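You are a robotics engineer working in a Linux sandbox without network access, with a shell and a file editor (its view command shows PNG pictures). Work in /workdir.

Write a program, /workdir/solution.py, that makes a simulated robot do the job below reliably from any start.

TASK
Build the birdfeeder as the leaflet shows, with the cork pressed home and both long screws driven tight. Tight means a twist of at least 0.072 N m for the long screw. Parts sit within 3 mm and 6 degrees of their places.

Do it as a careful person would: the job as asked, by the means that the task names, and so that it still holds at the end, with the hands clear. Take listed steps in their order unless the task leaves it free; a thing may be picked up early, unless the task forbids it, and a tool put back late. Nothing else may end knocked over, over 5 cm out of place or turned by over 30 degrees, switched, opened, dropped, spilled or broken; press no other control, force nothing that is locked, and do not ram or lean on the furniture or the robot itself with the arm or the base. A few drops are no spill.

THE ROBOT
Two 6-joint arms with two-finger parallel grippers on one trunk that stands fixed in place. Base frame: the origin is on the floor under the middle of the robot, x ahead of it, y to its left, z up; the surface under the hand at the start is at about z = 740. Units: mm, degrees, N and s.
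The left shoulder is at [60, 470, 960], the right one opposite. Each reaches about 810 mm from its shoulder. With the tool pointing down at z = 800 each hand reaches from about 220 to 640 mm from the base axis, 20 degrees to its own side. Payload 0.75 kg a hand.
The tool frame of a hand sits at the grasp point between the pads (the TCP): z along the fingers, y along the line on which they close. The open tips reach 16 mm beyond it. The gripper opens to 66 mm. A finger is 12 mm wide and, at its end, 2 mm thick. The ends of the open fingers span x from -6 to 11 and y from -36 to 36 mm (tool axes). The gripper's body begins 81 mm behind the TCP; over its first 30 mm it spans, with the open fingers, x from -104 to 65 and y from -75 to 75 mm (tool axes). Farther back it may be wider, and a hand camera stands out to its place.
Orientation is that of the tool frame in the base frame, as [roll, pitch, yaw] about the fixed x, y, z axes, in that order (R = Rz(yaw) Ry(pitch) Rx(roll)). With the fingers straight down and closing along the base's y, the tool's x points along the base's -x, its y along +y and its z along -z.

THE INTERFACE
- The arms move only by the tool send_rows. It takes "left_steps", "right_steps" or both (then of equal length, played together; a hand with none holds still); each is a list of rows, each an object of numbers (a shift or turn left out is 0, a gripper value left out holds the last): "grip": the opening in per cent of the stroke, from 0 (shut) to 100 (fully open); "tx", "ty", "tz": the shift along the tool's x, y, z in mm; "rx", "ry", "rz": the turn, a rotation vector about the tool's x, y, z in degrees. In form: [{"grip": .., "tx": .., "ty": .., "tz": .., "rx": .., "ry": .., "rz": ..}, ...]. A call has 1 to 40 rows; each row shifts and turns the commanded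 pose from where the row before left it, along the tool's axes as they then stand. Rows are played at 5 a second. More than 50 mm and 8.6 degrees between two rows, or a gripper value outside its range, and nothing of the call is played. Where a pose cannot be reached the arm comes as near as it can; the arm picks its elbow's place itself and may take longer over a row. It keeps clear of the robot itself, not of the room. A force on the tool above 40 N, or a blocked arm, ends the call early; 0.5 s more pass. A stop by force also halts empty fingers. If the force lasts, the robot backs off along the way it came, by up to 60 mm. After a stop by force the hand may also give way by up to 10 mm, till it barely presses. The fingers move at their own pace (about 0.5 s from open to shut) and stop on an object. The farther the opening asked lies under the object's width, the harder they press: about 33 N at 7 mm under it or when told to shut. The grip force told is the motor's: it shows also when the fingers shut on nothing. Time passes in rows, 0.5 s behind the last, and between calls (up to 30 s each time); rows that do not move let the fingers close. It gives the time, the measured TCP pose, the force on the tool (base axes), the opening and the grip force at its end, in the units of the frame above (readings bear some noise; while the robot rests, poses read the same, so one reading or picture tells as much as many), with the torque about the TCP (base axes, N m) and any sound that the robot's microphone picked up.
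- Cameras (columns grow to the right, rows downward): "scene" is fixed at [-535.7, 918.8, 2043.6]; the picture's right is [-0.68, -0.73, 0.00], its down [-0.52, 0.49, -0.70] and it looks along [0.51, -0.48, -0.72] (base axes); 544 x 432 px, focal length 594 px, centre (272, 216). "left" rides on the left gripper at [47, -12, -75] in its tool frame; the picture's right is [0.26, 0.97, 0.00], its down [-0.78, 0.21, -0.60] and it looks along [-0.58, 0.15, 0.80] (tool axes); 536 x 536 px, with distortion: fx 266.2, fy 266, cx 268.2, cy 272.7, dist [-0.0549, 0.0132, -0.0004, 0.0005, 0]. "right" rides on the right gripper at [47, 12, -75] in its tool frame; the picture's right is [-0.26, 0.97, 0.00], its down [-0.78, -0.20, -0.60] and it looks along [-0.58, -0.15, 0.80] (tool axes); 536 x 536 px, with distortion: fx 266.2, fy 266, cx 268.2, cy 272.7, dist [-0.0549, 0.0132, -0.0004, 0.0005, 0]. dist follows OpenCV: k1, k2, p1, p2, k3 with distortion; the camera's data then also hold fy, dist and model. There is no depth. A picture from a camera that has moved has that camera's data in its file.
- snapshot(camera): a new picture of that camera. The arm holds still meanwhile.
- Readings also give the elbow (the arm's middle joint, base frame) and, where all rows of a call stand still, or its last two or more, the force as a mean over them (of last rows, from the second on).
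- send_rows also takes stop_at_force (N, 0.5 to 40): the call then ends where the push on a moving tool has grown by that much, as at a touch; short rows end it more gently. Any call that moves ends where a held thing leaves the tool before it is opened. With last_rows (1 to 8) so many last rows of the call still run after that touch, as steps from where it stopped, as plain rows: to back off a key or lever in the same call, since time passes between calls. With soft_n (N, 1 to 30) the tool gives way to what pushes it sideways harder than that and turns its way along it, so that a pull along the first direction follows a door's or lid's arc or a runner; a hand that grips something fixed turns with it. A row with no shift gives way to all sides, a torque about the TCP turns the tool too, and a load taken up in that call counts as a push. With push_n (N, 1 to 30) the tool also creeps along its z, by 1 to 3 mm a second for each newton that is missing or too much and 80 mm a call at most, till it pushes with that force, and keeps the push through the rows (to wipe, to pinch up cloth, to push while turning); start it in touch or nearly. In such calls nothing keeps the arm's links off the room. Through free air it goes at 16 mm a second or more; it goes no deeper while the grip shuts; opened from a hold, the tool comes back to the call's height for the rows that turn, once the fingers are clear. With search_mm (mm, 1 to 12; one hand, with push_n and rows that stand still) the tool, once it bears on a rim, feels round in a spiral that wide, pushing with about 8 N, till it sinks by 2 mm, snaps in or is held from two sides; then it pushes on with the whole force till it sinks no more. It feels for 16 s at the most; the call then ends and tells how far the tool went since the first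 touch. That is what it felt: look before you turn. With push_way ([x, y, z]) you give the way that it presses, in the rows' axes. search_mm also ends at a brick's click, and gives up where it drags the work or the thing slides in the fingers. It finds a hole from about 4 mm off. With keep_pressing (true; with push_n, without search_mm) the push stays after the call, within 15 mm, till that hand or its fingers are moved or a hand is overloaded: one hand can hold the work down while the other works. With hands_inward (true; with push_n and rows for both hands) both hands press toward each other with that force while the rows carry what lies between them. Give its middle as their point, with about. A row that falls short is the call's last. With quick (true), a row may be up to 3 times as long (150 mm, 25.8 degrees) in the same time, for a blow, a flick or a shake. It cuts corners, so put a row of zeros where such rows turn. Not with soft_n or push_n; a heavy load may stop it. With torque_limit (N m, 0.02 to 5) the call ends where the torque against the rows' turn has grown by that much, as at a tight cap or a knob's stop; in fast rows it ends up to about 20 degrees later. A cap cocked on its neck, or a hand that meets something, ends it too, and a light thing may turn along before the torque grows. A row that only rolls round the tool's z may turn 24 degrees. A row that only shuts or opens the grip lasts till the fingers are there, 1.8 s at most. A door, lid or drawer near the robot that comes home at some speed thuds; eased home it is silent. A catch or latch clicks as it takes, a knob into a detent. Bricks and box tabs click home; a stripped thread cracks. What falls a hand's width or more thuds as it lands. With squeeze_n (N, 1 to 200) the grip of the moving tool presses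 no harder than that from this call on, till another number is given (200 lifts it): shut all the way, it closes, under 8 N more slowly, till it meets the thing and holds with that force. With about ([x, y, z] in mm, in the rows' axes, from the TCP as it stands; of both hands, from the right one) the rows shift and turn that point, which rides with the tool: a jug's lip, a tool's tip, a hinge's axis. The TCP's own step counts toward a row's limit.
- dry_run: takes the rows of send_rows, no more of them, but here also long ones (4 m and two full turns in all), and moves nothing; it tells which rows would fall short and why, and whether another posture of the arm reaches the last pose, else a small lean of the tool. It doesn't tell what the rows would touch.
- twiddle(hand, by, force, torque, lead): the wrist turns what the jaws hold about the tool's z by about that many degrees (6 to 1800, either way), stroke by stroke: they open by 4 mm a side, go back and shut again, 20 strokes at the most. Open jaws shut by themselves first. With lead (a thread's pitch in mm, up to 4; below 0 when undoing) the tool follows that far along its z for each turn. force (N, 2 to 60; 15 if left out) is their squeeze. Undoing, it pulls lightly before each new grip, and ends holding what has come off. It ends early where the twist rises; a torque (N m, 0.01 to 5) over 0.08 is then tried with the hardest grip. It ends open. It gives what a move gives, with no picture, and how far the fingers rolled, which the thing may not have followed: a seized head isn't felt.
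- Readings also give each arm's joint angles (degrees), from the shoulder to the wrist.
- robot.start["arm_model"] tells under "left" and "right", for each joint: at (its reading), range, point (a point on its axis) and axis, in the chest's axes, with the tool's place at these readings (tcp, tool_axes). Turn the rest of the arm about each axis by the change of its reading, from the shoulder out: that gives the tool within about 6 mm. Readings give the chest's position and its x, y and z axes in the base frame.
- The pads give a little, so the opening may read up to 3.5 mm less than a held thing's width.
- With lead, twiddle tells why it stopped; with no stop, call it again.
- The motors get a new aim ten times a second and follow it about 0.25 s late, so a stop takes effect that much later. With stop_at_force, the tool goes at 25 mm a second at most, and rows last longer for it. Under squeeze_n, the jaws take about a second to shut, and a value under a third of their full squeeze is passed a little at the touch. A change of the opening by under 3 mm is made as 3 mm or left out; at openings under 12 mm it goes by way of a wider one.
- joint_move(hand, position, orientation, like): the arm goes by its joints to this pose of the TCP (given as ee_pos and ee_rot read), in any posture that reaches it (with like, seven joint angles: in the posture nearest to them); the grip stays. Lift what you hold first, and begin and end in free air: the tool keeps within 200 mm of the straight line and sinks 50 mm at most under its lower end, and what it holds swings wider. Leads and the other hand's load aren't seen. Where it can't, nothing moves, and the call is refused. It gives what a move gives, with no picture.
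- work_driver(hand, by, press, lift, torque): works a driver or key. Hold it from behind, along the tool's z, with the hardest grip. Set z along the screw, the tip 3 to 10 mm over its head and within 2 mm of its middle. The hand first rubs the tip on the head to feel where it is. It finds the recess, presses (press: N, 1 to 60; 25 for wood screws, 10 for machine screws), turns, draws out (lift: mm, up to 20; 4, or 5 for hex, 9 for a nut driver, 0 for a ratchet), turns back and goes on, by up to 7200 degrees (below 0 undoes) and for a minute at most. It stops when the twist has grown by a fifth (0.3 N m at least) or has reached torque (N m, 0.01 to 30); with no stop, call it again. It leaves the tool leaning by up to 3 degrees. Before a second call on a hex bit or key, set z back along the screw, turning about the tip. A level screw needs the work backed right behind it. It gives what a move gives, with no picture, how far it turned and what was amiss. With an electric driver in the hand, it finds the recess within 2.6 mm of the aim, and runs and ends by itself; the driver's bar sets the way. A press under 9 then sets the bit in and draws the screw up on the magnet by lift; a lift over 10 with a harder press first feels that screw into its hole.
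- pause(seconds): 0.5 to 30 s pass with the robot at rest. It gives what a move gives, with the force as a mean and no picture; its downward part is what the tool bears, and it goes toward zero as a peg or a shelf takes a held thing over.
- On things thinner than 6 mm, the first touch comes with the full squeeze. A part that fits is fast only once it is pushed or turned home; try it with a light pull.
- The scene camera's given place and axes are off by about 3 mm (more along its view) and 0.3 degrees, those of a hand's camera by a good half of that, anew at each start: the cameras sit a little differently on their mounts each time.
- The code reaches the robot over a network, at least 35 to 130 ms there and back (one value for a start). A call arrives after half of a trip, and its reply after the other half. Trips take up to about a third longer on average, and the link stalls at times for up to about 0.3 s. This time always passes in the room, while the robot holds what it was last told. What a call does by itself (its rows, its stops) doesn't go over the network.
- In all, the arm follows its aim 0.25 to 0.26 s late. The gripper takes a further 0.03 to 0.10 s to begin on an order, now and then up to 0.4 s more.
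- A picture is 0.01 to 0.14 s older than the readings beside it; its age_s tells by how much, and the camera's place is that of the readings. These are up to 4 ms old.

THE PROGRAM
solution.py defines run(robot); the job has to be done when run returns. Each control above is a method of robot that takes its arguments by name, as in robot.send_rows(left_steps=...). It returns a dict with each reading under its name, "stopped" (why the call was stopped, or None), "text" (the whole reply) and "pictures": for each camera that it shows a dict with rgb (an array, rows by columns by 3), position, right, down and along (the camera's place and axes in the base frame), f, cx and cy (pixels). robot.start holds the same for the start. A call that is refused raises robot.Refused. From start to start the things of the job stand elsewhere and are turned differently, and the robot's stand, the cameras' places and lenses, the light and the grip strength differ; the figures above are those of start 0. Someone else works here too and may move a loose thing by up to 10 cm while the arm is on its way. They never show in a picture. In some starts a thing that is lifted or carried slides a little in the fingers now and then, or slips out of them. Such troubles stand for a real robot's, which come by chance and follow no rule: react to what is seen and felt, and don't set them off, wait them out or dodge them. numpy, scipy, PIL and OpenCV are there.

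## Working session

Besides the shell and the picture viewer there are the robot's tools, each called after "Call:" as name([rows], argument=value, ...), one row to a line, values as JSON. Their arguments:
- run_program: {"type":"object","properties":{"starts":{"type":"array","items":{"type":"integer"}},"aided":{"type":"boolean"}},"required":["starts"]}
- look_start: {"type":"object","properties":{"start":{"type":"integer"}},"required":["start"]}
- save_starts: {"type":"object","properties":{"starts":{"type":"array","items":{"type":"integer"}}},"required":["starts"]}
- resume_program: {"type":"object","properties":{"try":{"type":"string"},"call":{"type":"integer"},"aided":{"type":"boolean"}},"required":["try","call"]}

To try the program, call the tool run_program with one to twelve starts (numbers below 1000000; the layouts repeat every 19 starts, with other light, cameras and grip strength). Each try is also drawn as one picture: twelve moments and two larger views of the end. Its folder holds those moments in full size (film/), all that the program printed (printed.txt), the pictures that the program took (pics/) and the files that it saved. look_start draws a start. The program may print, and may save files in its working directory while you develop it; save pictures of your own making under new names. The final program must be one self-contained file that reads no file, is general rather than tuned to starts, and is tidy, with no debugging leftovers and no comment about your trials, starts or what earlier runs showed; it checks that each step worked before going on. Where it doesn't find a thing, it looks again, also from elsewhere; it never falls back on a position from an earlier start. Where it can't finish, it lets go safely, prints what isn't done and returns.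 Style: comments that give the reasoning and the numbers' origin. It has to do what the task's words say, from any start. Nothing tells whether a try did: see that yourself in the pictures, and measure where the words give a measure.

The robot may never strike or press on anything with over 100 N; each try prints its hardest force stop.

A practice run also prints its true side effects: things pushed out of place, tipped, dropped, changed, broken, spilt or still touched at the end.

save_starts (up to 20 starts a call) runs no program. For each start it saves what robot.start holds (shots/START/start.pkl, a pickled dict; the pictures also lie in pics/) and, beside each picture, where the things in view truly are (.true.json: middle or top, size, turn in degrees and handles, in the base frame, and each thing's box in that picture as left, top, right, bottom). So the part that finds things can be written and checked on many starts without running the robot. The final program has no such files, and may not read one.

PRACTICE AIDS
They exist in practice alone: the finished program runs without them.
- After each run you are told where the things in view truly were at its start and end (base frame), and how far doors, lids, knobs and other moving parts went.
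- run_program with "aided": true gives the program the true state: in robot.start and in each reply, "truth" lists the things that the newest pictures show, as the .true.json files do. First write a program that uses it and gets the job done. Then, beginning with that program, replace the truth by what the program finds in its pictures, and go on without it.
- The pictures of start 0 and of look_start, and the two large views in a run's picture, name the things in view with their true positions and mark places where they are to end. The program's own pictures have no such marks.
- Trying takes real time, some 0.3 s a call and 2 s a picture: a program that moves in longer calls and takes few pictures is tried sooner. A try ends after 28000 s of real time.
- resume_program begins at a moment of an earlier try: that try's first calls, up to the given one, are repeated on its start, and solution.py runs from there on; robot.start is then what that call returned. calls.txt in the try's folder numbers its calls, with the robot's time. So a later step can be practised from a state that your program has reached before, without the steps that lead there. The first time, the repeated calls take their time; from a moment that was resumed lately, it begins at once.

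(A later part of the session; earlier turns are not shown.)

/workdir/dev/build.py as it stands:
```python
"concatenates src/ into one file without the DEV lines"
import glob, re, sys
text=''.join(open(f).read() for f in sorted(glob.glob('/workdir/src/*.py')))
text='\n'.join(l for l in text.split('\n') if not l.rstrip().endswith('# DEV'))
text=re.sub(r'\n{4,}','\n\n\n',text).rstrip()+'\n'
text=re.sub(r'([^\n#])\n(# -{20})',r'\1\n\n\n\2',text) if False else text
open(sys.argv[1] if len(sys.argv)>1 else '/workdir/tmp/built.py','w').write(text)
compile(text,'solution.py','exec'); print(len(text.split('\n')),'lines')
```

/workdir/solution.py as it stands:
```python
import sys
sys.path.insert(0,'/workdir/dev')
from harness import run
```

```bash
cd /workdir && cut -c1-170 runs/070_start234/notes.txt && git -C /workdir status 2>/dev/null | head -1; diff -r bak/src_067 src | head -60
```

```text
163  393   see l gable  0 [0. 0. 0. 0. 0. 0.]
163  393   see l gable MOVED 0 > 274 [-7.56 5.01 -7.4  0.14 4.63 -2.7 ]
163  393   hangs lower 16.00
163  393 put down again [ -7.5  5.1 -23.3  0.1  4.6 -2.7]
169  405 ===== the gable
169  405 plan gable left cost 2.96 grasp [ 19.6 27.2 -86.4]  goal [340.3 -80.9 756. ] 88.69 0
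171  407   see l gable  343 [-0.45 -0.89 -0.14 0.03 0.03 0.15]
171  407   slide gable 248 100 [0. 6. 0. 0. 0. 0.]
171  407   faces away? -81
173  411   see l gable  489 [-0.22 0.18 -0.14 0.  0.  -0.02]
173  411   slide gable 288 63 [-0. -6. -0. 0. 0. 0.]
173  411   faces away? -120
173  411   settle [0.97 0.89 0.2 ]
174  415   settle [-1.6  0.75 0.01]
175  416 grip gable 17.40 [ 1.39 -0.22 0.81 0.04 0.11 0.04]
177  419   see l gable  339 [-3.32 0.  0.37 -0.14 2.78 -1.87]
181  440 watch right 9 [0.75 0.79 0.81]
184  449   see lr base  1462 [ 1.38 -0.73 0.21 -0.05 -0.05 0.12]
184  449   see lr gable  596 [ 0.09 0.23 0.04 0.15 -0.03 -0.06]
184  449   off [-2. -0.1 29.3 0.1 -0.2 -0.3] sd [0.22 0.16 0.13 0.12 0.14 0.06]
188  455   see lr base  1348 [ 0.39 -0.2  0.35 -0.  -0.02 0.03]
188  455   see lr gable  526 [ 0.1  0.02 0.02 0.  -0.05 -0.02]
188  455   off [-2.51 -5.25 17.46 -4.38 2.87 0.13] sd [0.18 0.13 0.12 0.1 0.12 0.05]
188  455   settle [ 2.13 -0.22 1.71]
189  458   settle [ 1.  -1.1  2.75]
193  465   see lr base  1336 [-1.11 -0.54 -0.07 -0.01 0.02 -0.16]
193  465   see lr gable MOVED 187 > 529 [-0.44 1.52 0.06 1.04 0.35 -0.68]
193  465   off [ 0.29 -0.18 0.56 0.75 0.25 -0.38] sd [0.3 0.21 0.11 0.16 0.19 0.09]
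193  465   splay 0
199  472   see lr base  1527 [-0.37 -0.23 -0.  -0.02 0.01 0.02]
199  472   see lr gable  577 [-0.08 0.33 0.04 0.19 -0.1  0.15]
199  472 seated? gable [0.19 0.37 0.22] [-0.11 0.35 0.07 0.19 -0.08 0.15]
199  472 seated? gable [0.19 0.37 0.22] [-0.11 0.35 0.07 0.19 -0.08 0.15]
199  472 ===== the pane
diff -r bak/src_067/l_moves.py src/l_moves.py
276a277,278
>         if not seen and thing.parent in self.bench.hands and thing.kind is not SCREW:
>             seen = self.hangs_lower(views, thing)
284a287,299
>     def hangs_lower(self, views, thing):
>         """Whether a held thing shows where it would be had it slid down between the pads, by up to as much as
>         they reached over it. Each search covers some 10 mm either way."""
>         grasp, before = thing.parent.grasp, self.belief.state()
>         overlap = thing.shape.corners[:, 2].max() - apply(grasp.T, grasp.contact)[2]
>         for drop in np.arange(16, overlap + 4, 16):
>             thing.T = thing.T @ pose(-drop * EZ)
>             if self.bench.measure(views, thing, self.upset(thing)):
>                 note('  hangs lower', drop)  # DEV
>                 return True
>             self.belief.restore(before)
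>         return False
> 
355a371,372
>         """A thing that stays behind by 14 mm as the fingers rise hangs by their very ends, or is still in its
>         rack. It is put down again, to be taken anew."""
357c374
<             lift = lift_of(thing)
---
>             lift, place, parent, T = lift_of(thing), thing.pose(), thing.parent, thing.T
360,361c377,381
<             if thing.kind is not SCREW:
<                 self.look([hand], thing)
---
>             if thing.kind is not SCREW and self.look([hand], thing) and (grasp.T @ thing.T)[2, 3] < -14:
>                 note('put down again', tw(grasp.T @ thing.T))  # DEV
>                 hand.go(place @ inv(thing.T), SLOW, touch=True)
>                 self.let_go(hand, parent, spread(1, 1))
>                 thing.put(parent, T, lying(thing.kind, 2, 2))
```

```bash
cd /workdir && echo '{"troubles":8}' > tmp/cfg.json && python dev/build.py /workdir/solution.py && cp solution.py bak/solution_071.py && cp -r src bak/src_071 && python -m pyflakes solution.py 2>&1 | head; wc -l solution.py; grep -n -E "DEV|note\(|checkpoint" solution.py | head
```

```text
2888 lines
python3.13: No module named pyflakes
2887 solution.py
548:    DEVIATIONS = np.r_[0.7, 0.7, 0.7, 2.5, 2.5, 2.5, [0.12] * 6, spread(4, 0.2), spread(1.5, 0.2), WANDER]
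554:        belief.enter(self, self.DEVIATIONS)
```

Call:
run_program(starts=[236,237,238,239,240,241])

```text
start 236: the program ran to its end; ended at 1358 s after 554 calls; force stops 0; side effects: none; picture: runs/071_start236/film.png
truly, at the start (base frame, mm): feeder base middle [548.0, 91.0, 754.0], turned -87.0 degrees; seed wedge middle [275.0, 27.0, 756.0], turned -173.0 degrees; feeder gable middle [616.0, 467.0, 790.0], turned -72.0 degrees; clear pane middle [460.0, 315.0, 782.0], turned -90.0 degrees; feeder perch middle [271.0, 221.0, 746.0], turned -68.0 degrees; feeder gable middle [387.0, 509.0, 790.0], turned -127.0 degrees; clear pane middle [520.0, 315.0, 782.0], turned -90.0 degrees; feeder perch middle [383.0, 309.0, 746.0], turned -100.0 degrees; green feeder roof middle [345.0, -216.0, 761.0], turned -86.0 degrees; feeder hanger middle [528.0, -61.0, 771.0], turned 6.0 degrees; filler cork middle [384.0, -5.0, 752.0], turned -96.0 degrees; long screw middle [530.0, -110.0, 812.0], turned -90.0 degrees; long screw middle [530.0, -160.0, 812.0], turned -90.0 degrees; electric cross screwdriver middle [529.0, -283.0, 899.0], turned -90.0 degrees; way bar (green end pushed in: it drives in; red: o middle [524.0, -283.0, 848.0], slid to 5.0 (shut -5.0, open 5.0); electric cross screwdriver shaft middle [530.0, -283.0, 795.0], turned to 0.0 degrees (shut 0.0, open 360.0)
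truly, at the end (base frame, mm): feeder base middle [345.0, -157.0, 754.0], turned -91.0 degrees; seed wedge middle [345.0, -156.0, 772.0], turned -91.0 degrees; feeder gable middle [346.0, -81.0, 806.0], turned -91.0 degrees; feeder perch middle [439.0, -157.0, 756.0], turned -91.0 degrees; feeder gable middle [344.0, -231.0, 806.0], turned 89.0 degrees; clear pane middle [308.0, -155.0, 812.0], turned -91.0 degrees; feeder perch middle [250.0, -154.0, 756.0], turned -91.0 degrees; green feeder roof middle [345.0, -156.0, 853.0], turned -91.0 degrees; feeder hanger middle [345.0, -156.0, 905.0], turned 89.0 degrees; filler cork middle [345.0, -156.0, 874.0], turned -40.0 degrees; long screw middle [344.0, -232.0, 815.0], turned -130.0 degrees; long screw middle [346.0, -82.0, 815.0], turned -162.0 degrees; cross screwdriver middle [530.0, -366.0, 841.0], turned -90.0 degrees; electric cross screwdriver middle [529.0, -283.0, 899.0], turned -90.0 degrees; way bar (green end pushed in: it drives in; red: o middle [524.0, -283.0, 848.0], slid to 5.0 (shut -5.0, open 5.0); electric cross screwdriver shaft middle [530.0, -283.0, 795.0], turned to -4758.8 degrees (shut 0.0, open 360.0)
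truly, parts that move: way bar (green end pushed in: it drives in; red: o slides from -5 (shut) to 5 (open) mm: 5 at the start, 5 to 5 on the way, 5 at the end; electric cross screwdriver shaft turns from 0 (shut) to 360 (open) degrees: 0 at the start, -4758.8 to 0 on the way, -4758.8 at the end
The birdfeeder is built.

start 237: the program ran to its end; ended at 1285 s after 537 calls; force stops 0; side effects: none; picture: runs/071_start237/film.png
truly, at the start (base frame, mm): feeder base middle [366.0, -57.0, 754.0], turned -94.0 degrees; seed wedge middle [198.0, 43.0, 756.0], turned -91.0 degrees; feeder gable middle [414.0, 361.0, 790.0], turned -69.0 degrees; clear pane middle [410.0, 215.0, 782.0], turned -90.0 degrees; feeder perch middle [188.0, 228.0, 746.0], turned -92.0 degrees; feeder gable middle [259.0, 395.0, 790.0], turned -65.0 degrees; clear pane middle [470.0, 215.0, 782.0], turned -90.0 degrees; feeder perch middle [324.0, 230.0, 746.0], turned -92.0 degrees; green feeder roof middle [251.0, -312.0, 761.0], turned -89.0 degrees; feeder hanger middle [408.0, -365.0, 771.0], turned -74.0 degrees; filler cork middle [418.0, -236.0, 752.0], turned -179.0 degrees; long screw middle [480.0, -210.0, 812.0], turned -90.0 degrees; long screw middle [480.0, -260.0, 812.0], turned -90.0 degrees; electric cross screwdriver middle [479.0, -383.0, 899.0], turned -90.0 degrees; cross screwdriver middle [480.0, -466.0, 841.0], turned -90.0 degrees; electric cross screwdriver shaft middle [480.0, -383.0, 795.0], turned to 0.0 degrees (shut 0.0, open 360.0)
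truly, at the end (base frame, mm): feeder base middle [347.0, -164.0, 754.0], turned -92.0 degrees; seed wedge middle [346.0, -164.0, 772.0], turned -92.0 degrees; feeder gable middle [349.0, -88.0, 806.0], turned -92.0 degrees; feeder perch middle [252.0, -160.0, 756.0], turned -92.0 degrees; feeder gable middle [344.0, -238.0, 806.0], turned 88.0 degrees; clear pane middle [310.0, -162.0, 812.0], turned -93.0 degrees; feeder perch middle [441.0, -166.0, 756.0], turned 88.0 degrees; green feeder roof middle [347.0, -163.0, 853.0], turned -92.0 degrees; feeder hanger middle [347.0, -163.0, 905.0], turned 88.0 degrees; filler cork middle [347.0, -163.0, 874.0], turned -169.0 degrees; long screw middle [349.0, -89.0, 815.0], turned -133.0 degrees; long screw middle [344.0, -239.0, 815.0], turned -48.0 degrees; electric cross screwdriver middle [477.0, -381.0, 899.0], turned -90.0 degrees; cross screwdriver middle [480.0, -466.0, 841.0], turned -90.0 degrees; way bar (green end pushed in: it drives in; red: o middle [473.0, -381.0, 848.0], slid to 5.0 (shut -5.0, open 5.0); electric cross screwdriver shaft middle [480.0, -382.0, 795.0], turned to -4711.9 degrees (shut 0.0, open 360.0)
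truly, parts that move: electric cross screwdriver shaft turns from 0 (shut) to 360 (open) degrees: 0 at the start, -4711.9 to 0 on the way, -4711.9 at the end; way bar (green end pushed in: it drives in; red: o slides from -5 (shut) to 5 (open) mm: 5 at the start, 5 to 5 on the way, 5 at the end
the perch: the fingers do not get to the perch
The birdfeeder is built.

start 238: the program ran to its end; ended at 1336 s after 570 calls; force stops 0; side effects: none; picture: runs/071_start238/film.png
truly, at the start (base frame, mm): feeder base middle [477.0, 77.0, 754.0], turned 103.0 degrees; seed wedge middle [286.0, 160.0, 756.0], turned -95.0 degrees; feeder gable middle [541.0, 487.0, 790.0], turned -107.0 degrees; clear pane middle [460.0, 315.0, 782.0], turned -90.0 degrees; feeder perch middle [254.0, 378.0, 746.0], turned -105.0 degrees; feeder gable middle [423.0, 447.0, 790.0], turned -86.0 degrees; clear pane middle [520.0, 315.0, 782.0], turned -90.0 degrees; feeder perch middle [349.0, 340.0, 756.0], turned -90.0 degrees; green feeder roof middle [300.0, -227.0, 761.0], turned -96.0 degrees; feeder hanger middle [461.0, -195.0, 771.0], turned -98.0 degrees; filler cork middle [288.0, -9.0, 752.0], turned -72.0 degrees; long screw middle [530.0, -110.0, 812.0], turned -90.0 degrees; long screw middle [530.0, -160.0, 812.0], turned -90.0 degrees; electric cross screwdriver middle [529.0, -283.0, 899.0], turned -90.0 degrees; cross screwdriver middle [530.0, -366.0, 841.0], turned -90.0 degrees; leaflet middle [768.0, 224.0, 873.0], turned -99.0 degrees
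truly, at the end (base frame, mm): feeder base middle [337.0, -153.0, 754.0], turned 89.0 degrees; feeder gable middle [338.0, -78.0, 806.0], turned -91.0 degrees; feeder perch middle [243.0, -151.0, 756.0], turned -91.0 degrees; feeder gable middle [336.0, -228.0, 806.0], turned 89.0 degrees; feeder perch middle [432.0, -153.0, 756.0], turned -91.0 degrees; green feeder roof middle [338.0, -152.0, 853.0], turned -91.0 degrees; feeder hanger middle [338.0, -152.0, 905.0], turned -91.0 degrees; filler cork middle [338.0, -152.0, 874.0], turned -74.0 degrees; long screw middle [337.0, -228.0, 815.0], turned -120.0 degrees; long screw middle [338.0, -78.0, 815.0], turned -130.0 degrees; cross screwdriver middle [530.0, -366.0, 841.0], turned -90.0 degrees; electric cross screwdriver middle [530.0, -282.0, 899.0], turned -91.0 degrees; electric cross screwdriver shaft middle [530.0, -282.0, 795.0], turned to -9144.4 degrees (shut 0.0, open 360.0)
truly, parts that move: way bar (green end pushed in: it drives in; red: o slides from -5 (shut) to 5 (open) mm: 5 at the start, 5 to 5 on the way, 5 at the end; electric cross screwdriver shaft turns from 0 (shut) to 360 (open) degrees: 0 at the start, -9144.4 to 0 on the way, -9144.4 at the end
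The birdfeeder is built.

start 239: the program ran to its end; ended at 1555 s after 643 calls; force stops 0; side effects: none; picture: runs/071_start239/film.png
truly, at the start (base frame, mm): feeder base middle [470.0, -36.0, 754.0], turned -95.0 degrees; seed wedge middle [270.0, -22.0, 756.0], turned -121.0 degrees; feeder gable middle [457.0, 403.0, 790.0], turned -81.0 degrees; clear pane middle [460.0, 215.0, 782.0], turned -90.0 degrees; feeder perch middle [257.0, 184.0, 746.0], turned -83.0 degrees; feeder gable middle [317.0, 401.0, 790.0], turned -65.0 degrees; clear pane middle [520.0, 215.0, 782.0], turned -90.0 degrees; feeder perch middle [400.0, 238.0, 746.0], turned -87.0 degrees; green feeder roof middle [387.0, -292.0, 761.0], turned -99.0 degrees; feeder hanger middle [637.0, -126.0, 771.0], turned 76.0 degrees; filler cork middle [262.0, -120.0, 752.0], turned -20.0 degrees; long screw middle [530.0, -210.0, 812.0], turned -90.0 degrees; long screw middle [530.0, -260.0, 812.0], turned -90.0 degrees; electric cross screwdriver middle [529.0, -383.0, 899.0], turned -90.0 degrees; cross screwdriver middle [530.0, -466.0, 841.0], turned -90.0 degrees; leaflet middle [725.0, 274.0, 873.0], turned -88.0 degrees
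truly, at the end (base frame, mm): feeder base middle [320.0, -163.0, 754.0], turned -100.0 degrees; seed wedge middle [320.0, -162.0, 772.0], turned 80.0 degrees; feeder gable middle [333.0, -89.0, 806.0], turned -100.0 degrees; feeder perch middle [228.0, -146.0, 756.0], turned -100.0 degrees; feeder gable middle [308.0, -236.0, 806.0], turned 80.0 degrees; clear pane middle [285.0, -156.0, 812.0], turned -100.0 degrees; feeder perch middle [413.0, -178.0, 756.0], turned -100.0 degrees; green feeder roof middle [321.0, -163.0, 853.0], turned -100.0 degrees; feeder hanger middle [321.0, -162.0, 905.0], turned 80.0 degrees; filler cork middle [321.0, -163.0, 874.0], turned -32.0 degrees; long screw middle [333.0, -89.0, 815.0], turned 49.0 degrees; long screw middle [307.0, -237.0, 815.0], turned 62.0 degrees; electric cross screwdriver middle [528.0, -382.0, 899.0], turned -90.0 degrees; cross screwdriver middle [530.0, -466.0, 841.0], turned -90.0 degrees; way bar (green end pushed in: it drives in; red: o middle [524.0, -382.0, 848.0], slid to 5.0 (shut -5.0, open 5.0); electric cross screwdriver shaft middle [530.0, -383.0, 795.0], turned to -13907.4 degrees (shut 0.0, open 360.0)
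truly, parts that move: way bar (green end pushed in: it drives in; red: o slides from -5 (shut) to 5 (open) mm: 5 at the start, 5 to 5 on the way, 5 at the end; electric cross screwdriver shaft turns from 0 (shut) to 360 (open) degrees: 0 at the start, -13907.4 to 0 on the way, -13907.4 at the end
The birdfeeder is built.

start 240: the program ran to its end; ended at 1277 s after 535 calls; force stops 0; side effects: none; picture: runs/071_start240/film.png
truly, at the start (base frame, mm): feeder base middle [390.0, -54.0, 754.0], turned 6.0 degrees; seed wedge middle [208.0, 50.0, 756.0], turned -88.0 degrees; feeder gable middle [468.0, 411.0, 790.0], turned -69.0 degrees; clear pane middle [410.0, 215.0, 782.0], turned -90.0 degrees; feeder perch middle [336.0, 221.0, 746.0], turned -93.0 degrees; feeder gable middle [340.0, 433.0, 790.0], turned -107.0 degrees; clear pane middle [470.0, 215.0, 782.0], turned -90.0 degrees; feeder perch middle [299.0, 240.0, 756.0], turned -90.0 degrees; green feeder roof middle [276.0, -347.0, 761.0], turned -109.0 degrees; feeder hanger middle [641.0, -254.0, 771.0], turned 92.0 degrees; filler cork middle [231.0, -81.0, 752.0], turned -57.0 degrees; long screw middle [480.0, -210.0, 812.0], turned -90.0 degrees; long screw middle [480.0, -260.0, 812.0], turned -90.0 degrees; electric cross screwdriver middle [479.0, -383.0, 899.0], turned -90.0 degrees; way bar (green end pushed in: it drives in; red: o middle [474.0, -383.0, 848.0], slid to 5.0 (shut -5.0, open 5.0); leaflet middle [663.0, 132.0, 873.0], turned -86.0 degrees
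truly, at the end (base frame, mm): feeder base middle [340.0, -163.0, 754.0], turned 88.0 degrees; seed wedge middle [340.0, -163.0, 772.0], turned -93.0 degrees; feeder gable middle [344.0, -88.0, 806.0], turned -92.0 degrees; feeder perch middle [246.0, -158.0, 756.0], turned -92.0 degrees; feeder gable middle [336.0, -238.0, 806.0], turned 87.0 degrees; clear pane middle [305.0, -161.0, 812.0], turned -93.0 degrees; feeder perch middle [434.0, -166.0, 756.0], turned -92.0 degrees; green feeder roof middle [340.0, -163.0, 853.0], turned -93.0 degrees; feeder hanger middle [340.0, -163.0, 905.0], turned 87.0 degrees; filler cork middle [340.0, -163.0, 874.0], turned -59.0 degrees; long screw middle [337.0, -238.0, 815.0], turned -130.0 degrees; long screw middle [343.0, -88.0, 815.0], turned -41.0 degrees; electric cross screwdriver middle [477.0, -382.0, 899.0], turned -91.0 degrees; cross screwdriver middle [480.0, -466.0, 841.0], turned -90.0 degrees; way bar (green end pushed in: it drives in; red: o middle [474.0, -383.0, 848.0], slid to 5.0 (shut -5.0, open 5.0); electric cross screwdriver shaft middle [480.0, -383.0, 795.0], turned to -4666.5 degrees (shut 0.0, open 360.0)
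truly, parts that move: way bar (green end pushed in: it drives in; red: o slides from -5 (shut) to 5 (open) mm: 5 at the start, 5 to 5 on the way, 5 at the end; electric cross screwdriver shaft turns from 0 (shut) to 360 (open) degrees: 0 at the start, -4666.5 to 0 on the way, -4666.5 at the end
The birdfeeder is built.

start 241: the program ran to its end; ended at 1245 s after 538 calls; force stops 0; side effects: none; picture: runs/071_start241/film.png
truly, at the start (base frame, mm): feeder base middle [473.0, -37.0, 754.0], turned 101.0 degrees; seed wedge middle [296.0, 30.0, 756.0], turned -96.0 degrees; feeder gable middle [605.0, 326.0, 790.0], turned -97.0 degrees; clear pane middle [460.0, 215.0, 782.0], turned -90.0 degrees; feeder perch middle [229.0, 250.0, 746.0], turned -95.0 degrees; feeder gable middle [436.0, 354.0, 790.0], turned -91.0 degrees; clear pane middle [520.0, 215.0, 782.0], turned -90.0 degrees; feeder perch middle [381.0, 217.0, 746.0], turned -97.0 degrees; green feeder roof middle [295.0, -336.0, 761.0], turned -93.0 degrees; feeder hanger middle [447.0, -276.0, 771.0], turned -97.0 degrees; filler cork middle [253.0, -65.0, 752.0], turned -87.0 degrees; long screw middle [530.0, -210.0, 812.0], turned -90.0 degrees; long screw middle [530.0, -260.0, 812.0], turned -90.0 degrees; electric cross screwdriver middle [529.0, -383.0, 899.0], turned -90.0 degrees; way bar (green end pushed in: it drives in; red: o middle [524.0, -383.0, 848.0], slid to 5.0 (shut -5.0, open 5.0); cross screwdriver middle [530.0, -466.0, 841.0], turned -90.0 degrees
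truly, at the end (base frame, mm): feeder base middle [339.0, -160.0, 754.0], turned 88.0 degrees; seed wedge middle [338.0, -159.0, 772.0], turned -92.0 degrees; feeder gable middle [343.0, -84.0, 806.0], turned -92.0 degrees; feeder perch middle [433.0, -163.0, 756.0], turned -92.0 degrees; feeder gable middle [336.0, -234.0, 806.0], turned 88.0 degrees; clear pane middle [303.0, -158.0, 812.0], turned -93.0 degrees; feeder perch middle [245.0, -155.0, 756.0], turned -92.0 degrees; green feeder roof middle [339.0, -160.0, 853.0], turned -93.0 degrees; feeder hanger middle [340.0, -159.0, 905.0], turned -93.0 degrees; filler cork middle [339.0, -160.0, 874.0], turned -89.0 degrees; long screw middle [336.0, -235.0, 815.0], turned 171.0 degrees; long screw middle [342.0, -85.0, 815.0], turned -96.0 degrees; electric cross screwdriver middle [532.0, -384.0, 899.0], turned -90.0 degrees; cross screwdriver middle [530.0, -466.0, 841.0], turned -90.0 degrees; way bar (green end pushed in: it drives in; red: o middle [526.0, -384.0, 849.0], slid to 5.0 (shut -5.0, open 5.0); electric cross screwdriver shaft middle [530.0, -383.0, 795.0], turned to -4751.5 degrees (shut 0.0, open 360.0)
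truly, parts that move: way bar (green end pushed in: it drives in; red: o slides from -5 (shut) to 5 (open) mm: 5 at the start, 5 to 5 on the way, 5 at the end; electric cross screwdriver shaft turns from 0 (shut) to 360 (open) degrees: 0 at the start, -4751.5 to 0 on the way, -4751.5 at the end
The birdfeeder is built.
```

```bash
cd /workdir && ls runs/071_start236/film && python - <<'E'
from PIL import Image
im=Image.open('/workdir/runs/071_start236/film.png'); print(im.size)
E
ls dev
```

```text
00_0s.png
01_46s.png
02_75s.png
03_149s.png
04_233s.png
05_340s.png
06_424s.png
07_587s.png
08_817s.png
09_1083s.png
10_1202s.png
11_1358s.png
(1280, 1000)
__pycache__
build.py
c1.py
c2.py
c38.py
c39.py
cal.py
ck.py
dr.sh
eba.py
ed.py
endv.py
ev.py
f1.py
f2.py
f3.py
f4.py
f5.py
fake.py
fd.py
fing.py
g1.py
gf.py
gf2.py
harness.py
k0.py
k1.py
k2.py
k3.py
k4.py
k5.py
kin0.py
lag2.py
lag3.py
lag4.py
lagfit.py
lagv.py
lib.py
m0.py
m1.py
m2.py
models.py
ov.py
pba.py
peck.py
pics.py
plantest.py
plot.py
prof.py
pt.sh
rect.py
replay.py
rp.py
rs.py
slides.py
sol.py
sv.py
sz.py
t1.py
t2.py
t3.py
t4.py
t5.py
t6.py
t7.py
t8.py
tip.py
top.py
tr.py
view0.py
wrap.py
x_drive.py
xlib.py
```

View /workdir/runs/071_start239/film.png

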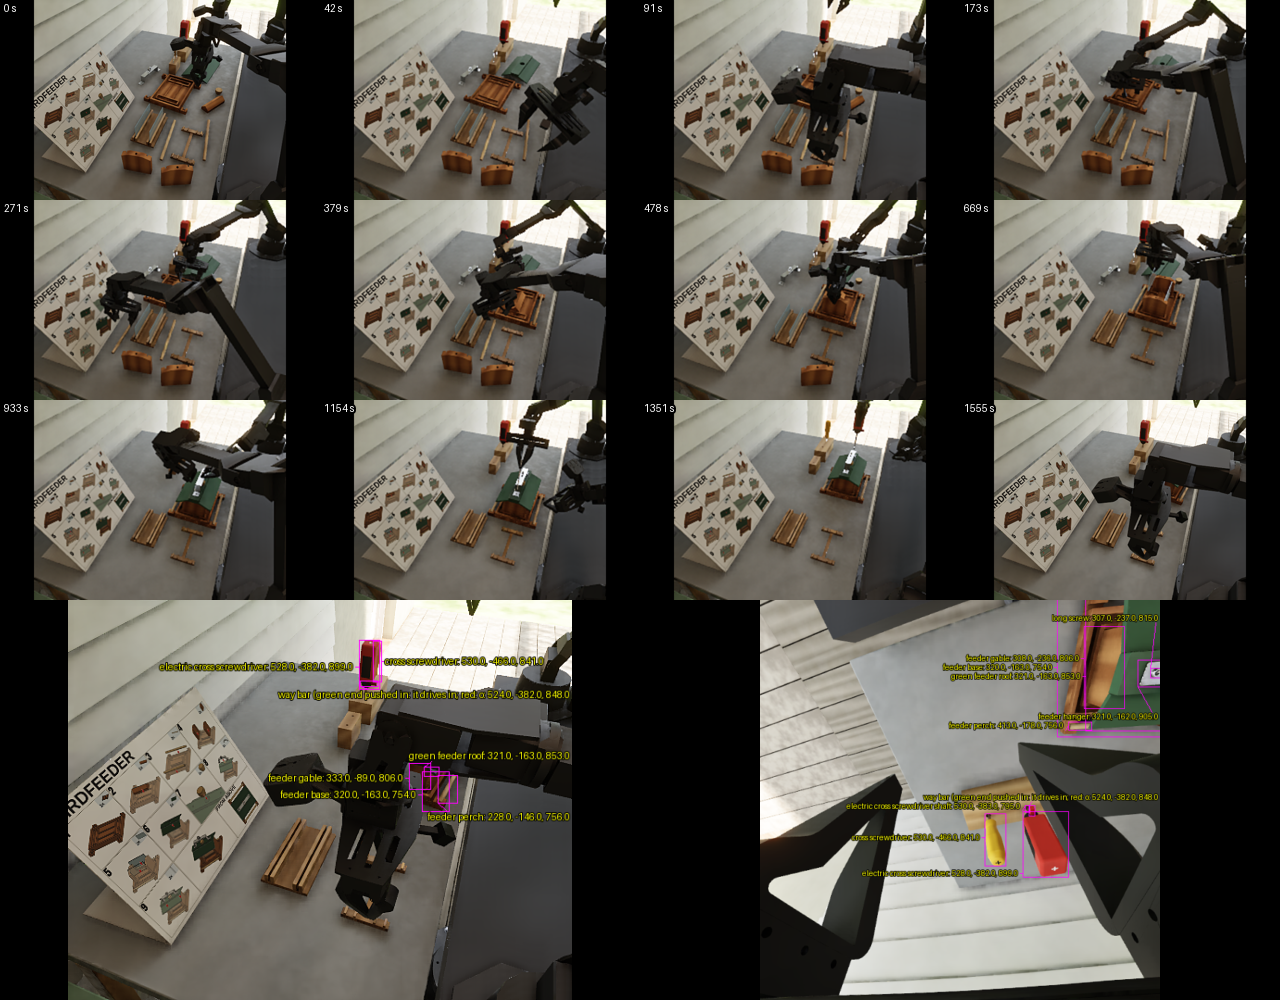

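Call:
run_program(starts=[242,243,244,245,246,247])

```text
start 242: the program ran to its end; ended at 1384 s after 575 calls; force stops 0; side effects: none; picture: runs/072_start242/film.png
truly, at the start (base frame, mm): feeder base middle [429.0, -16.0, 754.0], turned -81.0 degrees; seed wedge middle [247.0, -9.0, 756.0], turned -103.0 degrees; feeder gable middle [533.0, 421.0, 790.0], turned -55.0 degrees; clear pane middle [460.0, 215.0, 782.0], turned -90.0 degrees; feeder perch middle [250.0, 210.0, 746.0], turned -73.0 degrees; feeder gable middle [264.0, 389.0, 790.0], turned -87.0 degrees; clear pane middle [520.0, 215.0, 782.0], turned -90.0 degrees; feeder perch middle [379.0, 244.0, 746.0], turned -91.0 degrees; green feeder roof middle [303.0, -339.0, 761.0], turned -97.0 degrees; feeder hanger middle [446.0, -258.0, 771.0], turned -83.0 degrees; filler cork middle [592.0, 11.0, 752.0], turned -2.0 degrees; long screw middle [530.0, -210.0, 812.0], turned -90.0 degrees; long screw middle [530.0, -260.0, 812.0], turned -90.0 degrees; electric cross screwdriver middle [529.0, -383.0, 899.0], turned -90.0 degrees; way bar (green end pushed in: it drives in; red: o middle [524.0, -383.0, 848.0], slid to 5.0 (shut -5.0, open 5.0); cross screwdriver middle [530.0, -466.0, 841.0], turned -90.0 degrees
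truly, at the end (base frame, mm): feeder base middle [344.0, -163.0, 754.0], turned -89.0 degrees; seed wedge middle [343.0, -162.0, 772.0], turned -89.0 degrees; feeder gable middle [344.0, -88.0, 806.0], turned -89.0 degrees; feeder perch middle [250.0, -163.0, 756.0], turned -89.0 degrees; feeder gable middle [345.0, -238.0, 806.0], turned 90.0 degrees; clear pane middle [308.0, -163.0, 812.0], turned -90.0 degrees; feeder perch middle [438.0, -161.0, 756.0], turned -89.0 degrees; green feeder roof middle [345.0, -162.0, 853.0], turned -90.0 degrees; feeder hanger middle [345.0, -162.0, 905.0], turned 90.0 degrees; filler cork middle [345.0, -162.0, 874.0], turned -1.0 degrees; long screw middle [343.0, -88.0, 815.0], turned -132.0 degrees; long screw middle [345.0, -238.0, 815.0], turned -103.0 degrees; electric cross screwdriver middle [533.0, -382.0, 899.0], turned -91.0 degrees; cross screwdriver middle [530.0, -466.0, 841.0], turned -90.0 degrees; way bar (green end pushed in: it drives in; red: o middle [526.0, -382.0, 849.0], slid to 5.0 (shut -5.0, open 5.0); electric cross screwdriver shaft middle [530.0, -383.0, 795.0], turned to -7905.9 degrees (shut 0.0, open 360.0)
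truly, parts that move: way bar (green end pushed in: it drives in; red: o slides from -5 (shut) to 5 (open) mm: 5 at the start, 5 to 5 on the way, 5 at the end; electric cross screwdriver shaft turns from 0 (shut) to 360 (open) degrees: 0 at the start, -7905.9 to 0 on the way, -7905.9 at the end
The birdfeeder is built.

start 243: the program ran to its end; ended at 1422 s after 628 calls; force stops 0; side effects: none; picture: runs/072_start243/film.png
truly, at the start (base frame, mm): feeder base middle [537.0, 51.0, 754.0], turned -4.0 degrees; seed wedge middle [289.0, 132.0, 756.0], turned -87.0 degrees; feeder gable middle [651.0, 432.0, 790.0], turned -80.0 degrees; clear pane middle [510.0, 315.0, 782.0], turned -90.0 degrees; feeder perch middle [275.0, 340.0, 746.0], turned -89.0 degrees; feeder gable middle [509.0, 474.0, 790.0], turned -100.0 degrees; clear pane middle [570.0, 315.0, 782.0], turned -90.0 degrees; feeder perch middle [445.0, 295.0, 746.0], turned -94.0 degrees; green feeder roof middle [365.0, -224.0, 761.0], turned -92.0 degrees; feeder hanger middle [512.0, -234.0, 771.0], turned 85.0 degrees; filler cork middle [363.0, -7.0, 752.0], turned -125.0 degrees; long screw middle [580.0, -110.0, 812.0], turned -90.0 degrees; long screw middle [580.0, -160.0, 812.0], turned -90.0 degrees; electric cross screwdriver middle [579.0, -283.0, 899.0], turned -90.0 degrees; way bar (green end pushed in: it drives in; red: o middle [574.0, -283.0, 848.0], slid to 5.0 (shut -5.0, open 5.0); electric cross screwdriver shaft middle [580.0, -283.0, 795.0], turned to 0.0 degrees (shut 0.0, open 360.0)
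truly, at the end (base frame, mm): feeder base middle [283.0, -69.0, 754.0], turned 83.0 degrees; feeder gable middle [292.0, 5.0, 806.0], turned -97.0 degrees; feeder perch middle [189.0, -57.0, 756.0], turned -97.0 degrees; feeder gable middle [274.0, -144.0, 806.0], turned 83.0 degrees; feeder perch middle [376.0, -81.0, 756.0], turned -97.0 degrees; green feeder roof middle [282.0, -70.0, 853.0], turned -97.0 degrees; feeder hanger middle [282.0, -69.0, 905.0], turned -97.0 degrees; filler cork middle [282.0, -70.0, 874.0], turned -132.0 degrees; long screw middle [292.0, 5.0, 820.0], turned -36.0 degrees; cross screwdriver middle [580.0, -366.0, 841.0], turned -90.0 degrees; electric cross screwdriver middle [579.0, -283.0, 899.0], turned -90.0 degrees
truly, parts that move: way bar (green end pushed in: it drives in; red: o slides from -5 (shut) to 5 (open) mm: 5 at the start, 5 to 5 on the way, 5 at the end; electric cross screwdriver shaft turns from 0 (shut) to 360 (open) degrees: 0 at the start, 0 to 0 on the way, 0 at the end
pushing the feeder: the base is lost
pushing the feeder: the base is lost
pushing the feeder: the base is lost
Stopped: gave up on pushing the feeder. Not done: driving the screws.

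start 244: the program ran to its end; ended at 1263 s after 515 calls; force stops 0; side effects: none; picture: runs/072_start244/film.png
truly, at the start (base frame, mm): feeder base middle [508.0, 32.0, 754.0], turned -96.0 degrees; seed wedge middle [324.0, -26.0, 756.0], turned -58.0 degrees; feeder gable middle [566.0, 476.0, 790.0], turned -120.0 degrees; clear pane middle [510.0, 265.0, 782.0], turned -90.0 degrees; feeder perch middle [295.0, 290.0, 746.0], turned -96.0 degrees; feeder gable middle [382.0, 471.0, 790.0], turned -89.0 degrees; clear pane middle [570.0, 265.0, 782.0], turned -90.0 degrees; feeder perch middle [431.0, 274.0, 746.0], turned -95.0 degrees; green feeder roof middle [346.0, -261.0, 761.0], turned -94.0 degrees; feeder hanger middle [649.0, -199.0, 771.0], turned -115.0 degrees; filler cork middle [493.0, -221.0, 752.0], turned -66.0 degrees; long screw middle [580.0, -160.0, 812.0], turned -90.0 degrees; long screw middle [580.0, -210.0, 812.0], turned -90.0 degrees; cross screwdriver middle [580.0, -416.0, 841.0], turned -90.0 degrees
truly, at the end (base frame, mm): feeder base middle [348.0, -160.0, 754.0], turned -90.0 degrees; seed wedge middle [348.0, -160.0, 772.0], turned -90.0 degrees; feeder gable middle [348.0, -85.0, 806.0], turned -90.0 degrees; feeder perch middle [443.0, -159.0, 756.0], turned 90.0 degrees; feeder gable middle [349.0, -235.0, 806.0], turned 90.0 degrees; clear pane middle [313.0, -160.0, 812.0], turned -90.0 degrees; feeder perch middle [254.0, -160.0, 756.0], turned -90.0 degrees; green feeder roof middle [349.0, -159.0, 853.0], turned -90.0 degrees; feeder hanger middle [349.0, -160.0, 905.0], turned -89.0 degrees; filler cork middle [349.0, -159.0, 874.0], turned -34.0 degrees; long screw middle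 [349.0, -235.0, 815.0], turned -134.0 degrees; long screw middle [348.0, -85.0, 815.0], turned -129.0 degrees; electric cross screwdriver middle [577.0, -334.0, 899.0], turned -90.0 degrees; cross screwdriver middle [580.0, -416.0, 841.0], turned -90.0 degrees; electric cross screwdriver shaft middle [580.0, -333.0, 795.0], turned to -4839.0 degrees (shut 0.0, open 360.0)
truly, parts that move: way bar (green end pushed in: it drives in; red: o slides from -5 (shut) to 5 (open) mm: 5 at the start, 5 to 5 on the way, 5 at the end; electric cross screwdriver shaft turns from 0 (shut) to 360 (open) degrees: 0 at the start, -4839 to 0 on the way, -4839 at the end
The birdfeeder is built.

start 245: the program ran to its end; ended at 1235 s after 533 calls; force stops 0; side effects: none; picture: runs/072_start245/film.png
truly, at the start (base frame, mm): feeder base middle [531.0, 47.0, 754.0], turned 86.0 degrees; seed wedge middle [307.0, 53.0, 756.0], turned -64.0 degrees; feeder gable middle [589.0, 406.0, 790.0], turned -65.0 degrees; clear pane middle [460.0, 265.0, 782.0], turned -90.0 degrees; feeder perch middle [220.0, 287.0, 746.0], turned -93.0 degrees; feeder gable middle [381.0, 448.0, 790.0], turned -115.0 degrees; clear pane middle [520.0, 265.0, 782.0], turned -90.0 degrees; feeder perch middle [393.0, 301.0, 746.0], turned -80.0 degrees; green feeder roof middle [301.0, -242.0, 761.0], turned -92.0 degrees; feeder hanger middle [447.0, -173.0, 771.0], turned -116.0 degrees; filler cork middle [375.0, -49.0, 752.0], turned -91.0 degrees; long screw middle [530.0, -160.0, 812.0], turned -90.0 degrees; long screw middle [530.0, -210.0, 812.0], turned -90.0 degrees; electric cross screwdriver middle [529.0, -332.0, 899.0], turned -90.0 degrees; way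 bar (green end pushed in: it drives in; red: o middle [524.0, -332.0, 848.0], slid to 5.0 (shut -5.0, open 5.0); cross screwdriver middle [530.0, -416.0, 841.0], turned -90.0 degrees
truly, at the end (base frame, mm): feeder base middle [345.0, -161.0, 754.0], turned 90.0 degrees; seed wedge middle [345.0, -160.0, 772.0], turned -90.0 degrees; feeder gable middle [345.0, -86.0, 806.0], turned -90.0 degrees; feeder perch middle [439.0, -160.0, 756.0], turned -90.0 degrees; feeder gable middle [345.0, -236.0, 806.0], turned 90.0 degrees; clear pane middle [309.0, -160.0, 812.0], turned -90.0 degrees; feeder perch middle [250.0, -160.0, 756.0], turned -90.0 degrees; green feeder roof middle [346.0, -160.0, 853.0], turned -90.0 degrees; feeder hanger middle [346.0, -160.0, 905.0], turned -90.0 degrees; filler cork middle [346.0, -160.0, 874.0], turned -61.0 degrees; long screw middle [345.0, -86.0, 815.0], turned -132.0 degrees; long screw middle [345.0, -236.0, 815.0], turned -133.0 degrees; cross screwdriver middle [530.0, -416.0, 841.0], turned -90.0 degrees; electric cross screwdriver middle [529.0, -329.0, 899.0], turned -90.0 degrees; way bar (green end pushed in: it drives in; red: o middle [524.0, -331.0, 848.0], slid to 5.0 (shut -5.0, open 5.0); electric cross screwdriver shaft middle [529.0, -332.0, 795.0], turned to -4703.7 degrees (shut 0.0, open 360.0)
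truly, parts that move: way bar (green end pushed in: it drives in; red: o slides from -5 (shut) to 5 (open) mm: 5 at the start, 5 to 5 on the way, 5 at the end; electric cross screwdriver shaft turns from 0 (shut) to 360 (open) degrees: 0 at the start, -4703.7 to 0 on the way, -4703.7 at the end
The birdfeeder is built.

start 246: the program ran to its end; ended at 1279 s after 527 calls; force stops 0; side effects: none; picture: runs/072_start246/film.png
truly, at the start (base frame, mm): feeder base middle [429.0, 10.0, 754.0], turned -114.0 degrees; seed wedge middle [245.0, 53.0, 756.0], turned -87.0 degrees; feeder gable middle [395.0, 445.0, 790.0], turned -56.0 degrees; clear pane middle [410.0, 265.0, 782.0], turned -90.0 degrees; feeder perch middle [205.0, 301.0, 746.0], turned -86.0 degrees; feeder gable middle [281.0, 486.0, 790.0], turned -95.0 degrees; clear pane middle [470.0, 265.0, 782.0], turned -90.0 degrees; feeder perch middle [333.0, 305.0, 746.0], turned -91.0 degrees; green feeder roof middle [266.0, -302.0, 761.0], turned -102.0 degrees; feeder hanger middle [416.0, -241.0, 771.0], turned -95.0 degrees; filler cork middle [245.0, -129.0, 752.0], turned -18.0 degrees; long screw middle [480.0, -160.0, 812.0], turned -90.0 degrees; long screw middle [480.0, -210.0, 812.0], turned -90.0 degrees; electric cross screwdriver middle [479.0, -333.0, 899.0], turned -90.0 degrees; electric cross screwdriver shaft middle [480.0, -333.0, 795.0], turned to 0.0 degrees (shut 0.0, open 360.0); cross screwdriver middle [480.0, -416.0, 841.0], turned -90.0 degrees
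truly, at the end (base frame, mm): feeder base middle [336.0, -155.0, 754.0], turned -92.0 degrees; seed wedge middle [336.0, -154.0, 772.0], turned 88.0 degrees; feeder gable middle [338.0, -80.0, 806.0], turned -92.0 degrees; feeder perch middle [430.0, -157.0, 756.0], turned -92.0 degrees; feeder gable middle [334.0, -230.0, 806.0], turned 88.0 degrees; clear pane middle [299.0, -153.0, 812.0], turned -92.0 degrees; feeder perch middle [242.0, -152.0, 756.0], turned -92.0 degrees; green feeder roof middle [336.0, -154.0, 853.0], turned 89.0 degrees; feeder hanger middle [336.0, -154.0, 905.0], turned -92.0 degrees; filler cork middle [336.0, -154.0, 874.0], turned -51.0 degrees; long screw middle [338.0, -80.0, 815.0], turned 97.0 degrees; long screw middle [334.0, -230.0, 815.0], turned -129.0 degrees; cross screwdriver middle [480.0, -416.0, 841.0], turned -90.0 degrees; electric cross screwdriver middle [479.0, -331.0, 899.0], turned -90.0 degrees; electric cross screwdriver shaft middle [479.0, -332.0, 795.0], turned to -4926.2 degrees (shut 0.0, open 360.0)
truly, parts that move: electric cross screwdriver shaft turns from 0 (shut) to 360 (open) degrees: 0 at the start, -4926.2 to 0 on the way, -4926.2 at the end; way bar (green end pushed in: it drives in; red: o slides from -5 (shut) to 5 (open) mm: 5 at the start, 5 to 5 on the way, 5 at the end
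The birdfeeder is built.

start 247: the program ran to its end; ended at 1297 s after 549 calls; force stops 0; side effects: none; picture: runs/072_start247/film.png
truly, at the start (base frame, mm): feeder base middle [447.0, 30.0, 754.0], turned -104.0 degrees; seed wedge middle [261.0, 10.0, 756.0], turned -78.0 degrees; feeder gable middle [453.0, 395.0, 790.0], turned -99.0 degrees; clear pane middle [410.0, 265.0, 782.0], turned -90.0 degrees; feeder perch middle [215.0, 283.0, 746.0], turned -91.0 degrees; feeder gable middle [260.0, 479.0, 790.0], turned -115.0 degrees; clear pane middle [470.0, 265.0, 782.0], turned -90.0 degrees; feeder perch middle [368.0, 313.0, 746.0], turned -92.0 degrees; green feeder roof middle [255.0, -277.0, 761.0], turned -84.0 degrees; feeder hanger middle [411.0, -225.0, 771.0], turned -105.0 degrees; long screw middle [480.0, -160.0, 812.0], turned -90.0 degrees; long screw middle [480.0, -210.0, 812.0], turned -90.0 degrees; electric cross screwdriver middle [479.0, -332.0, 899.0], turned -90.0 degrees; cross screwdriver middle [480.0, -416.0, 841.0], turned -90.0 degrees; leaflet middle [746.0, 182.0, 873.0], turned -87.0 degrees
truly, at the end (base frame, mm): feeder base middle [326.0, -160.0, 754.0], turned -101.0 degrees; feeder gable middle [340.0, -86.0, 806.0], turned -101.0 degrees; feeder perch middle [234.0, -141.0, 756.0], turned -101.0 degrees; feeder gable middle [311.0, -233.0, 806.0], turned 79.0 degrees; feeder perch middle [418.0, -177.0, 756.0], turned 79.0 degrees; green feeder roof middle [326.0, -159.0, 853.0], turned -101.0 degrees; feeder hanger middle [327.0, -159.0, 905.0], turned -101.0 degrees; filler cork middle [326.0, -159.0, 874.0], turned 48.0 degrees; long screw middle [311.0, -233.0, 815.0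], turned -141.0 degrees; cross screwdriver middle [480.0, -416.0, 841.0], turned -90.0 degrees; electric cross screwdriver middle [478.0, -331.0, 899.0], turned -91.0 degrees; way bar (green end pushed in: it drives in; red: o middle [474.0, -331.0, 848.0], slid to 5.0 (shut -5.0, open 5.0); electric cross screwdriver shaft middle [480.0, -332.0, 795.0], turned to -4591.7 degrees (shut 0.0, open 360.0)
truly, parts that move: electric cross screwdriver shaft turns from 0 (shut) to 360 (open) degrees: 0 at the start, -4591.7 to 0 on the way, -4591.7 at the end; way bar (green end pushed in: it drives in; red: o slides from -5 (shut) to 5 (open) mm: 5 at the start, 5 to 5 on the way, 5 at the end
The birdfeeder is built.
```

```bash
cd /workdir; cat runs/072_start243/printed.txt; awk '$2>950 && $2<1250' runs/072_start243/calls.txt | awk '{printf "%s:%s:%s ", $1,$2,substr($4,1,4)}'; echo; python - <<'E'
import glob,os
run='/workdir/runs/072_start243'
pics=[os.path.basename(p)[:-4] for p in sorted(glob.glob(run+'/pics/*.png'))][3:]
sn=[l.split()[:2] for l in open(run+'/calls.txt') if 'snapshot' in l]
print(' '.join(f'{p}={c[0]}@{c[1]}' for p,c in zip(pics,sn) if 980<float(c[1])<1250))
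E
```

```text
pushing the feeder: the base is lost
pushing the feeder: the base is lost
pushing the feeder: the base is lost
Stopped: gave up on pushing the feeder. Not done: driving the screws.
403:951.5:send 404:953.2:send 405:956.0:send 406:958.2:send 407:960.4:send 408:961.1:join 409:963.9:send 410:964.0:snap 411:964.1:snap 412:967.0:send 413:969.0:send 414:970.8:send 415:973.5:send 416:976.1:send 417:978.7:send 418:979.5:send 419:980.5:send 420:984.1:send 421:985.0:send 422:985.1:snap 423:985.2:snap 424:993.7:send 425:993.8:snap 426:996.8:send 427:996.9:snap 428:1000.2:send 429:1002.2:send 430:1003.1:send 431:1008.1:send 432:1015.2:send 433:1016.2:join 434:1024.8:send 435:1028.9:send 436:1035.5:send 437:1035.6:snap 438:1035.7:snap 439:1040.9:send 440:1041.0:snap 441:1041.0:snap 442:1043.7:send 443:1046.5:send 444:1048.5:send 445:1050.9:send 446:1052.8:send 447:1055.1:send 448:1055.2:snap 449:1055.3:snap 450:1059.0:send 451:1061.5:send 452:1064.4:send 453:1066.4:send 454:1067.2:join 455:1069.6:send 456:1069.6:snap 457:1069.7:snap 458:1072.9:send 459:1074.9:send 460:1077.7:send 461:1080.3:send 462:1080.3:snap 463:1080.4:snap 464:1084.4:send 465:1087.0:send 466:1089.4:send 467:1090.2:send 468:1091.1:send 469:1094.8:send 470:1096.0:send 471:1096.0:snap 472:1096.1:snap 473:1105.9:send 474:1108.2:send 475:1108.3:snap 476:1116.1:send 477:1117.0:join 478:1122.5:send 479:1122.6:snap 480:1126.2:send 481:1126.3:snap 482:1133.0:send 483:1133.0:snap 484:1135.8:send 485:1135.9:snap 486:1139.3:send 487:1139.6:snap 488:1143.1:send 489:1143.2:snap 490:1145.8:send 491:1145.8:snap 492:1149.2:send 493:1149.3:snap 494:1152.5:send 495:1152.6:snap 496:1159.5:send 497:1159.6:snap 498:1160.4:join 499:1163.0:send 500:1163.0:snap 501:1166.0:send 502:1166.1:snap 503:1169.3:send 504:1169.4:snap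 505:1174.4:send 506:1174.5:snap 507:1177.5:send 508:1177.5:snap 509:1181.2:send 510:1181.2:snap 511:1184.0:send 512:1184.1:snap 513:1188.7:send 514:1188.8:snap 515:1193.3:send 516:1193.4:snap 517:1197.2:send 518:1197.3:snap 519:1201.1:send 520:1201.2:snap 521:1205.4:send 522:1205.5:snap 523:1208.0:join 524:1212.6:send 525:1212.7:snap 526:1215.7:send 527:1215.8:snap 528:1219.2:send 529:1219.2:snap 530:1223.1:send 531:1223.2:snap 532:1226.8:send 533:1226.9:snap 534:1230.3:send 535:1230.4:snap 536:1234.2:send 537:1234.3:snap 538:1237.3:send 539:1237.3:snap 540:1242.2:send 541:1242.2:snap 542:1245.2:send 543:1245.3:snap 544:1247.9:send 545:1248.0:snap 546:1248.8:join 
468_left=422@985.1 469_right=423@985.2 471_right=425@993.8 474_right=427@996.9 484_left=437@1035.6 485_right=438@1035.7 487_left=440@1041.0 488_right=441@1041.0 496_left=448@1055.2 497_right=449@1055.3 504_left=456@1069.6 505_right=457@1069.7 510_left=462@1080.3 511_right=463@1080.4 519_left=471@1096.0 520_right=472@1096.1 524_left=475@1108.3 528_left=479@1122.6 530_left=481@1126.3 532_left=483@1133.0 534_left=485@1135.9 536_left=487@1139.6 538_left=489@1143.2 540_left=491@1145.8 542_left=493@1149.3 544_left=495@1152.6 546_left=497@1159.6 549_left=500@1163.0 551_left=502@1166.1 554_left=504@1169.4 556_left=506@1174.5 558_left=508@1177.5 560_left=510@1181.2 562_left=512@1184.1 564_left=514@1188.8 566_left=516@1193.4 568_left=518@1197.3 570_left=520@1201.2 572_right=522@1205.5 575_left=525@1212.7 577_left=527@1215.8 579_left=529@1219.2 581_left=531@1223.2 583_left=533@1226.9 585_left=535@1230.4 588_left=537@1234.3 590_left=539@1237.3 592_left=541@1242.2 594_left=543@1245.3 596_left=545@1248.0
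```

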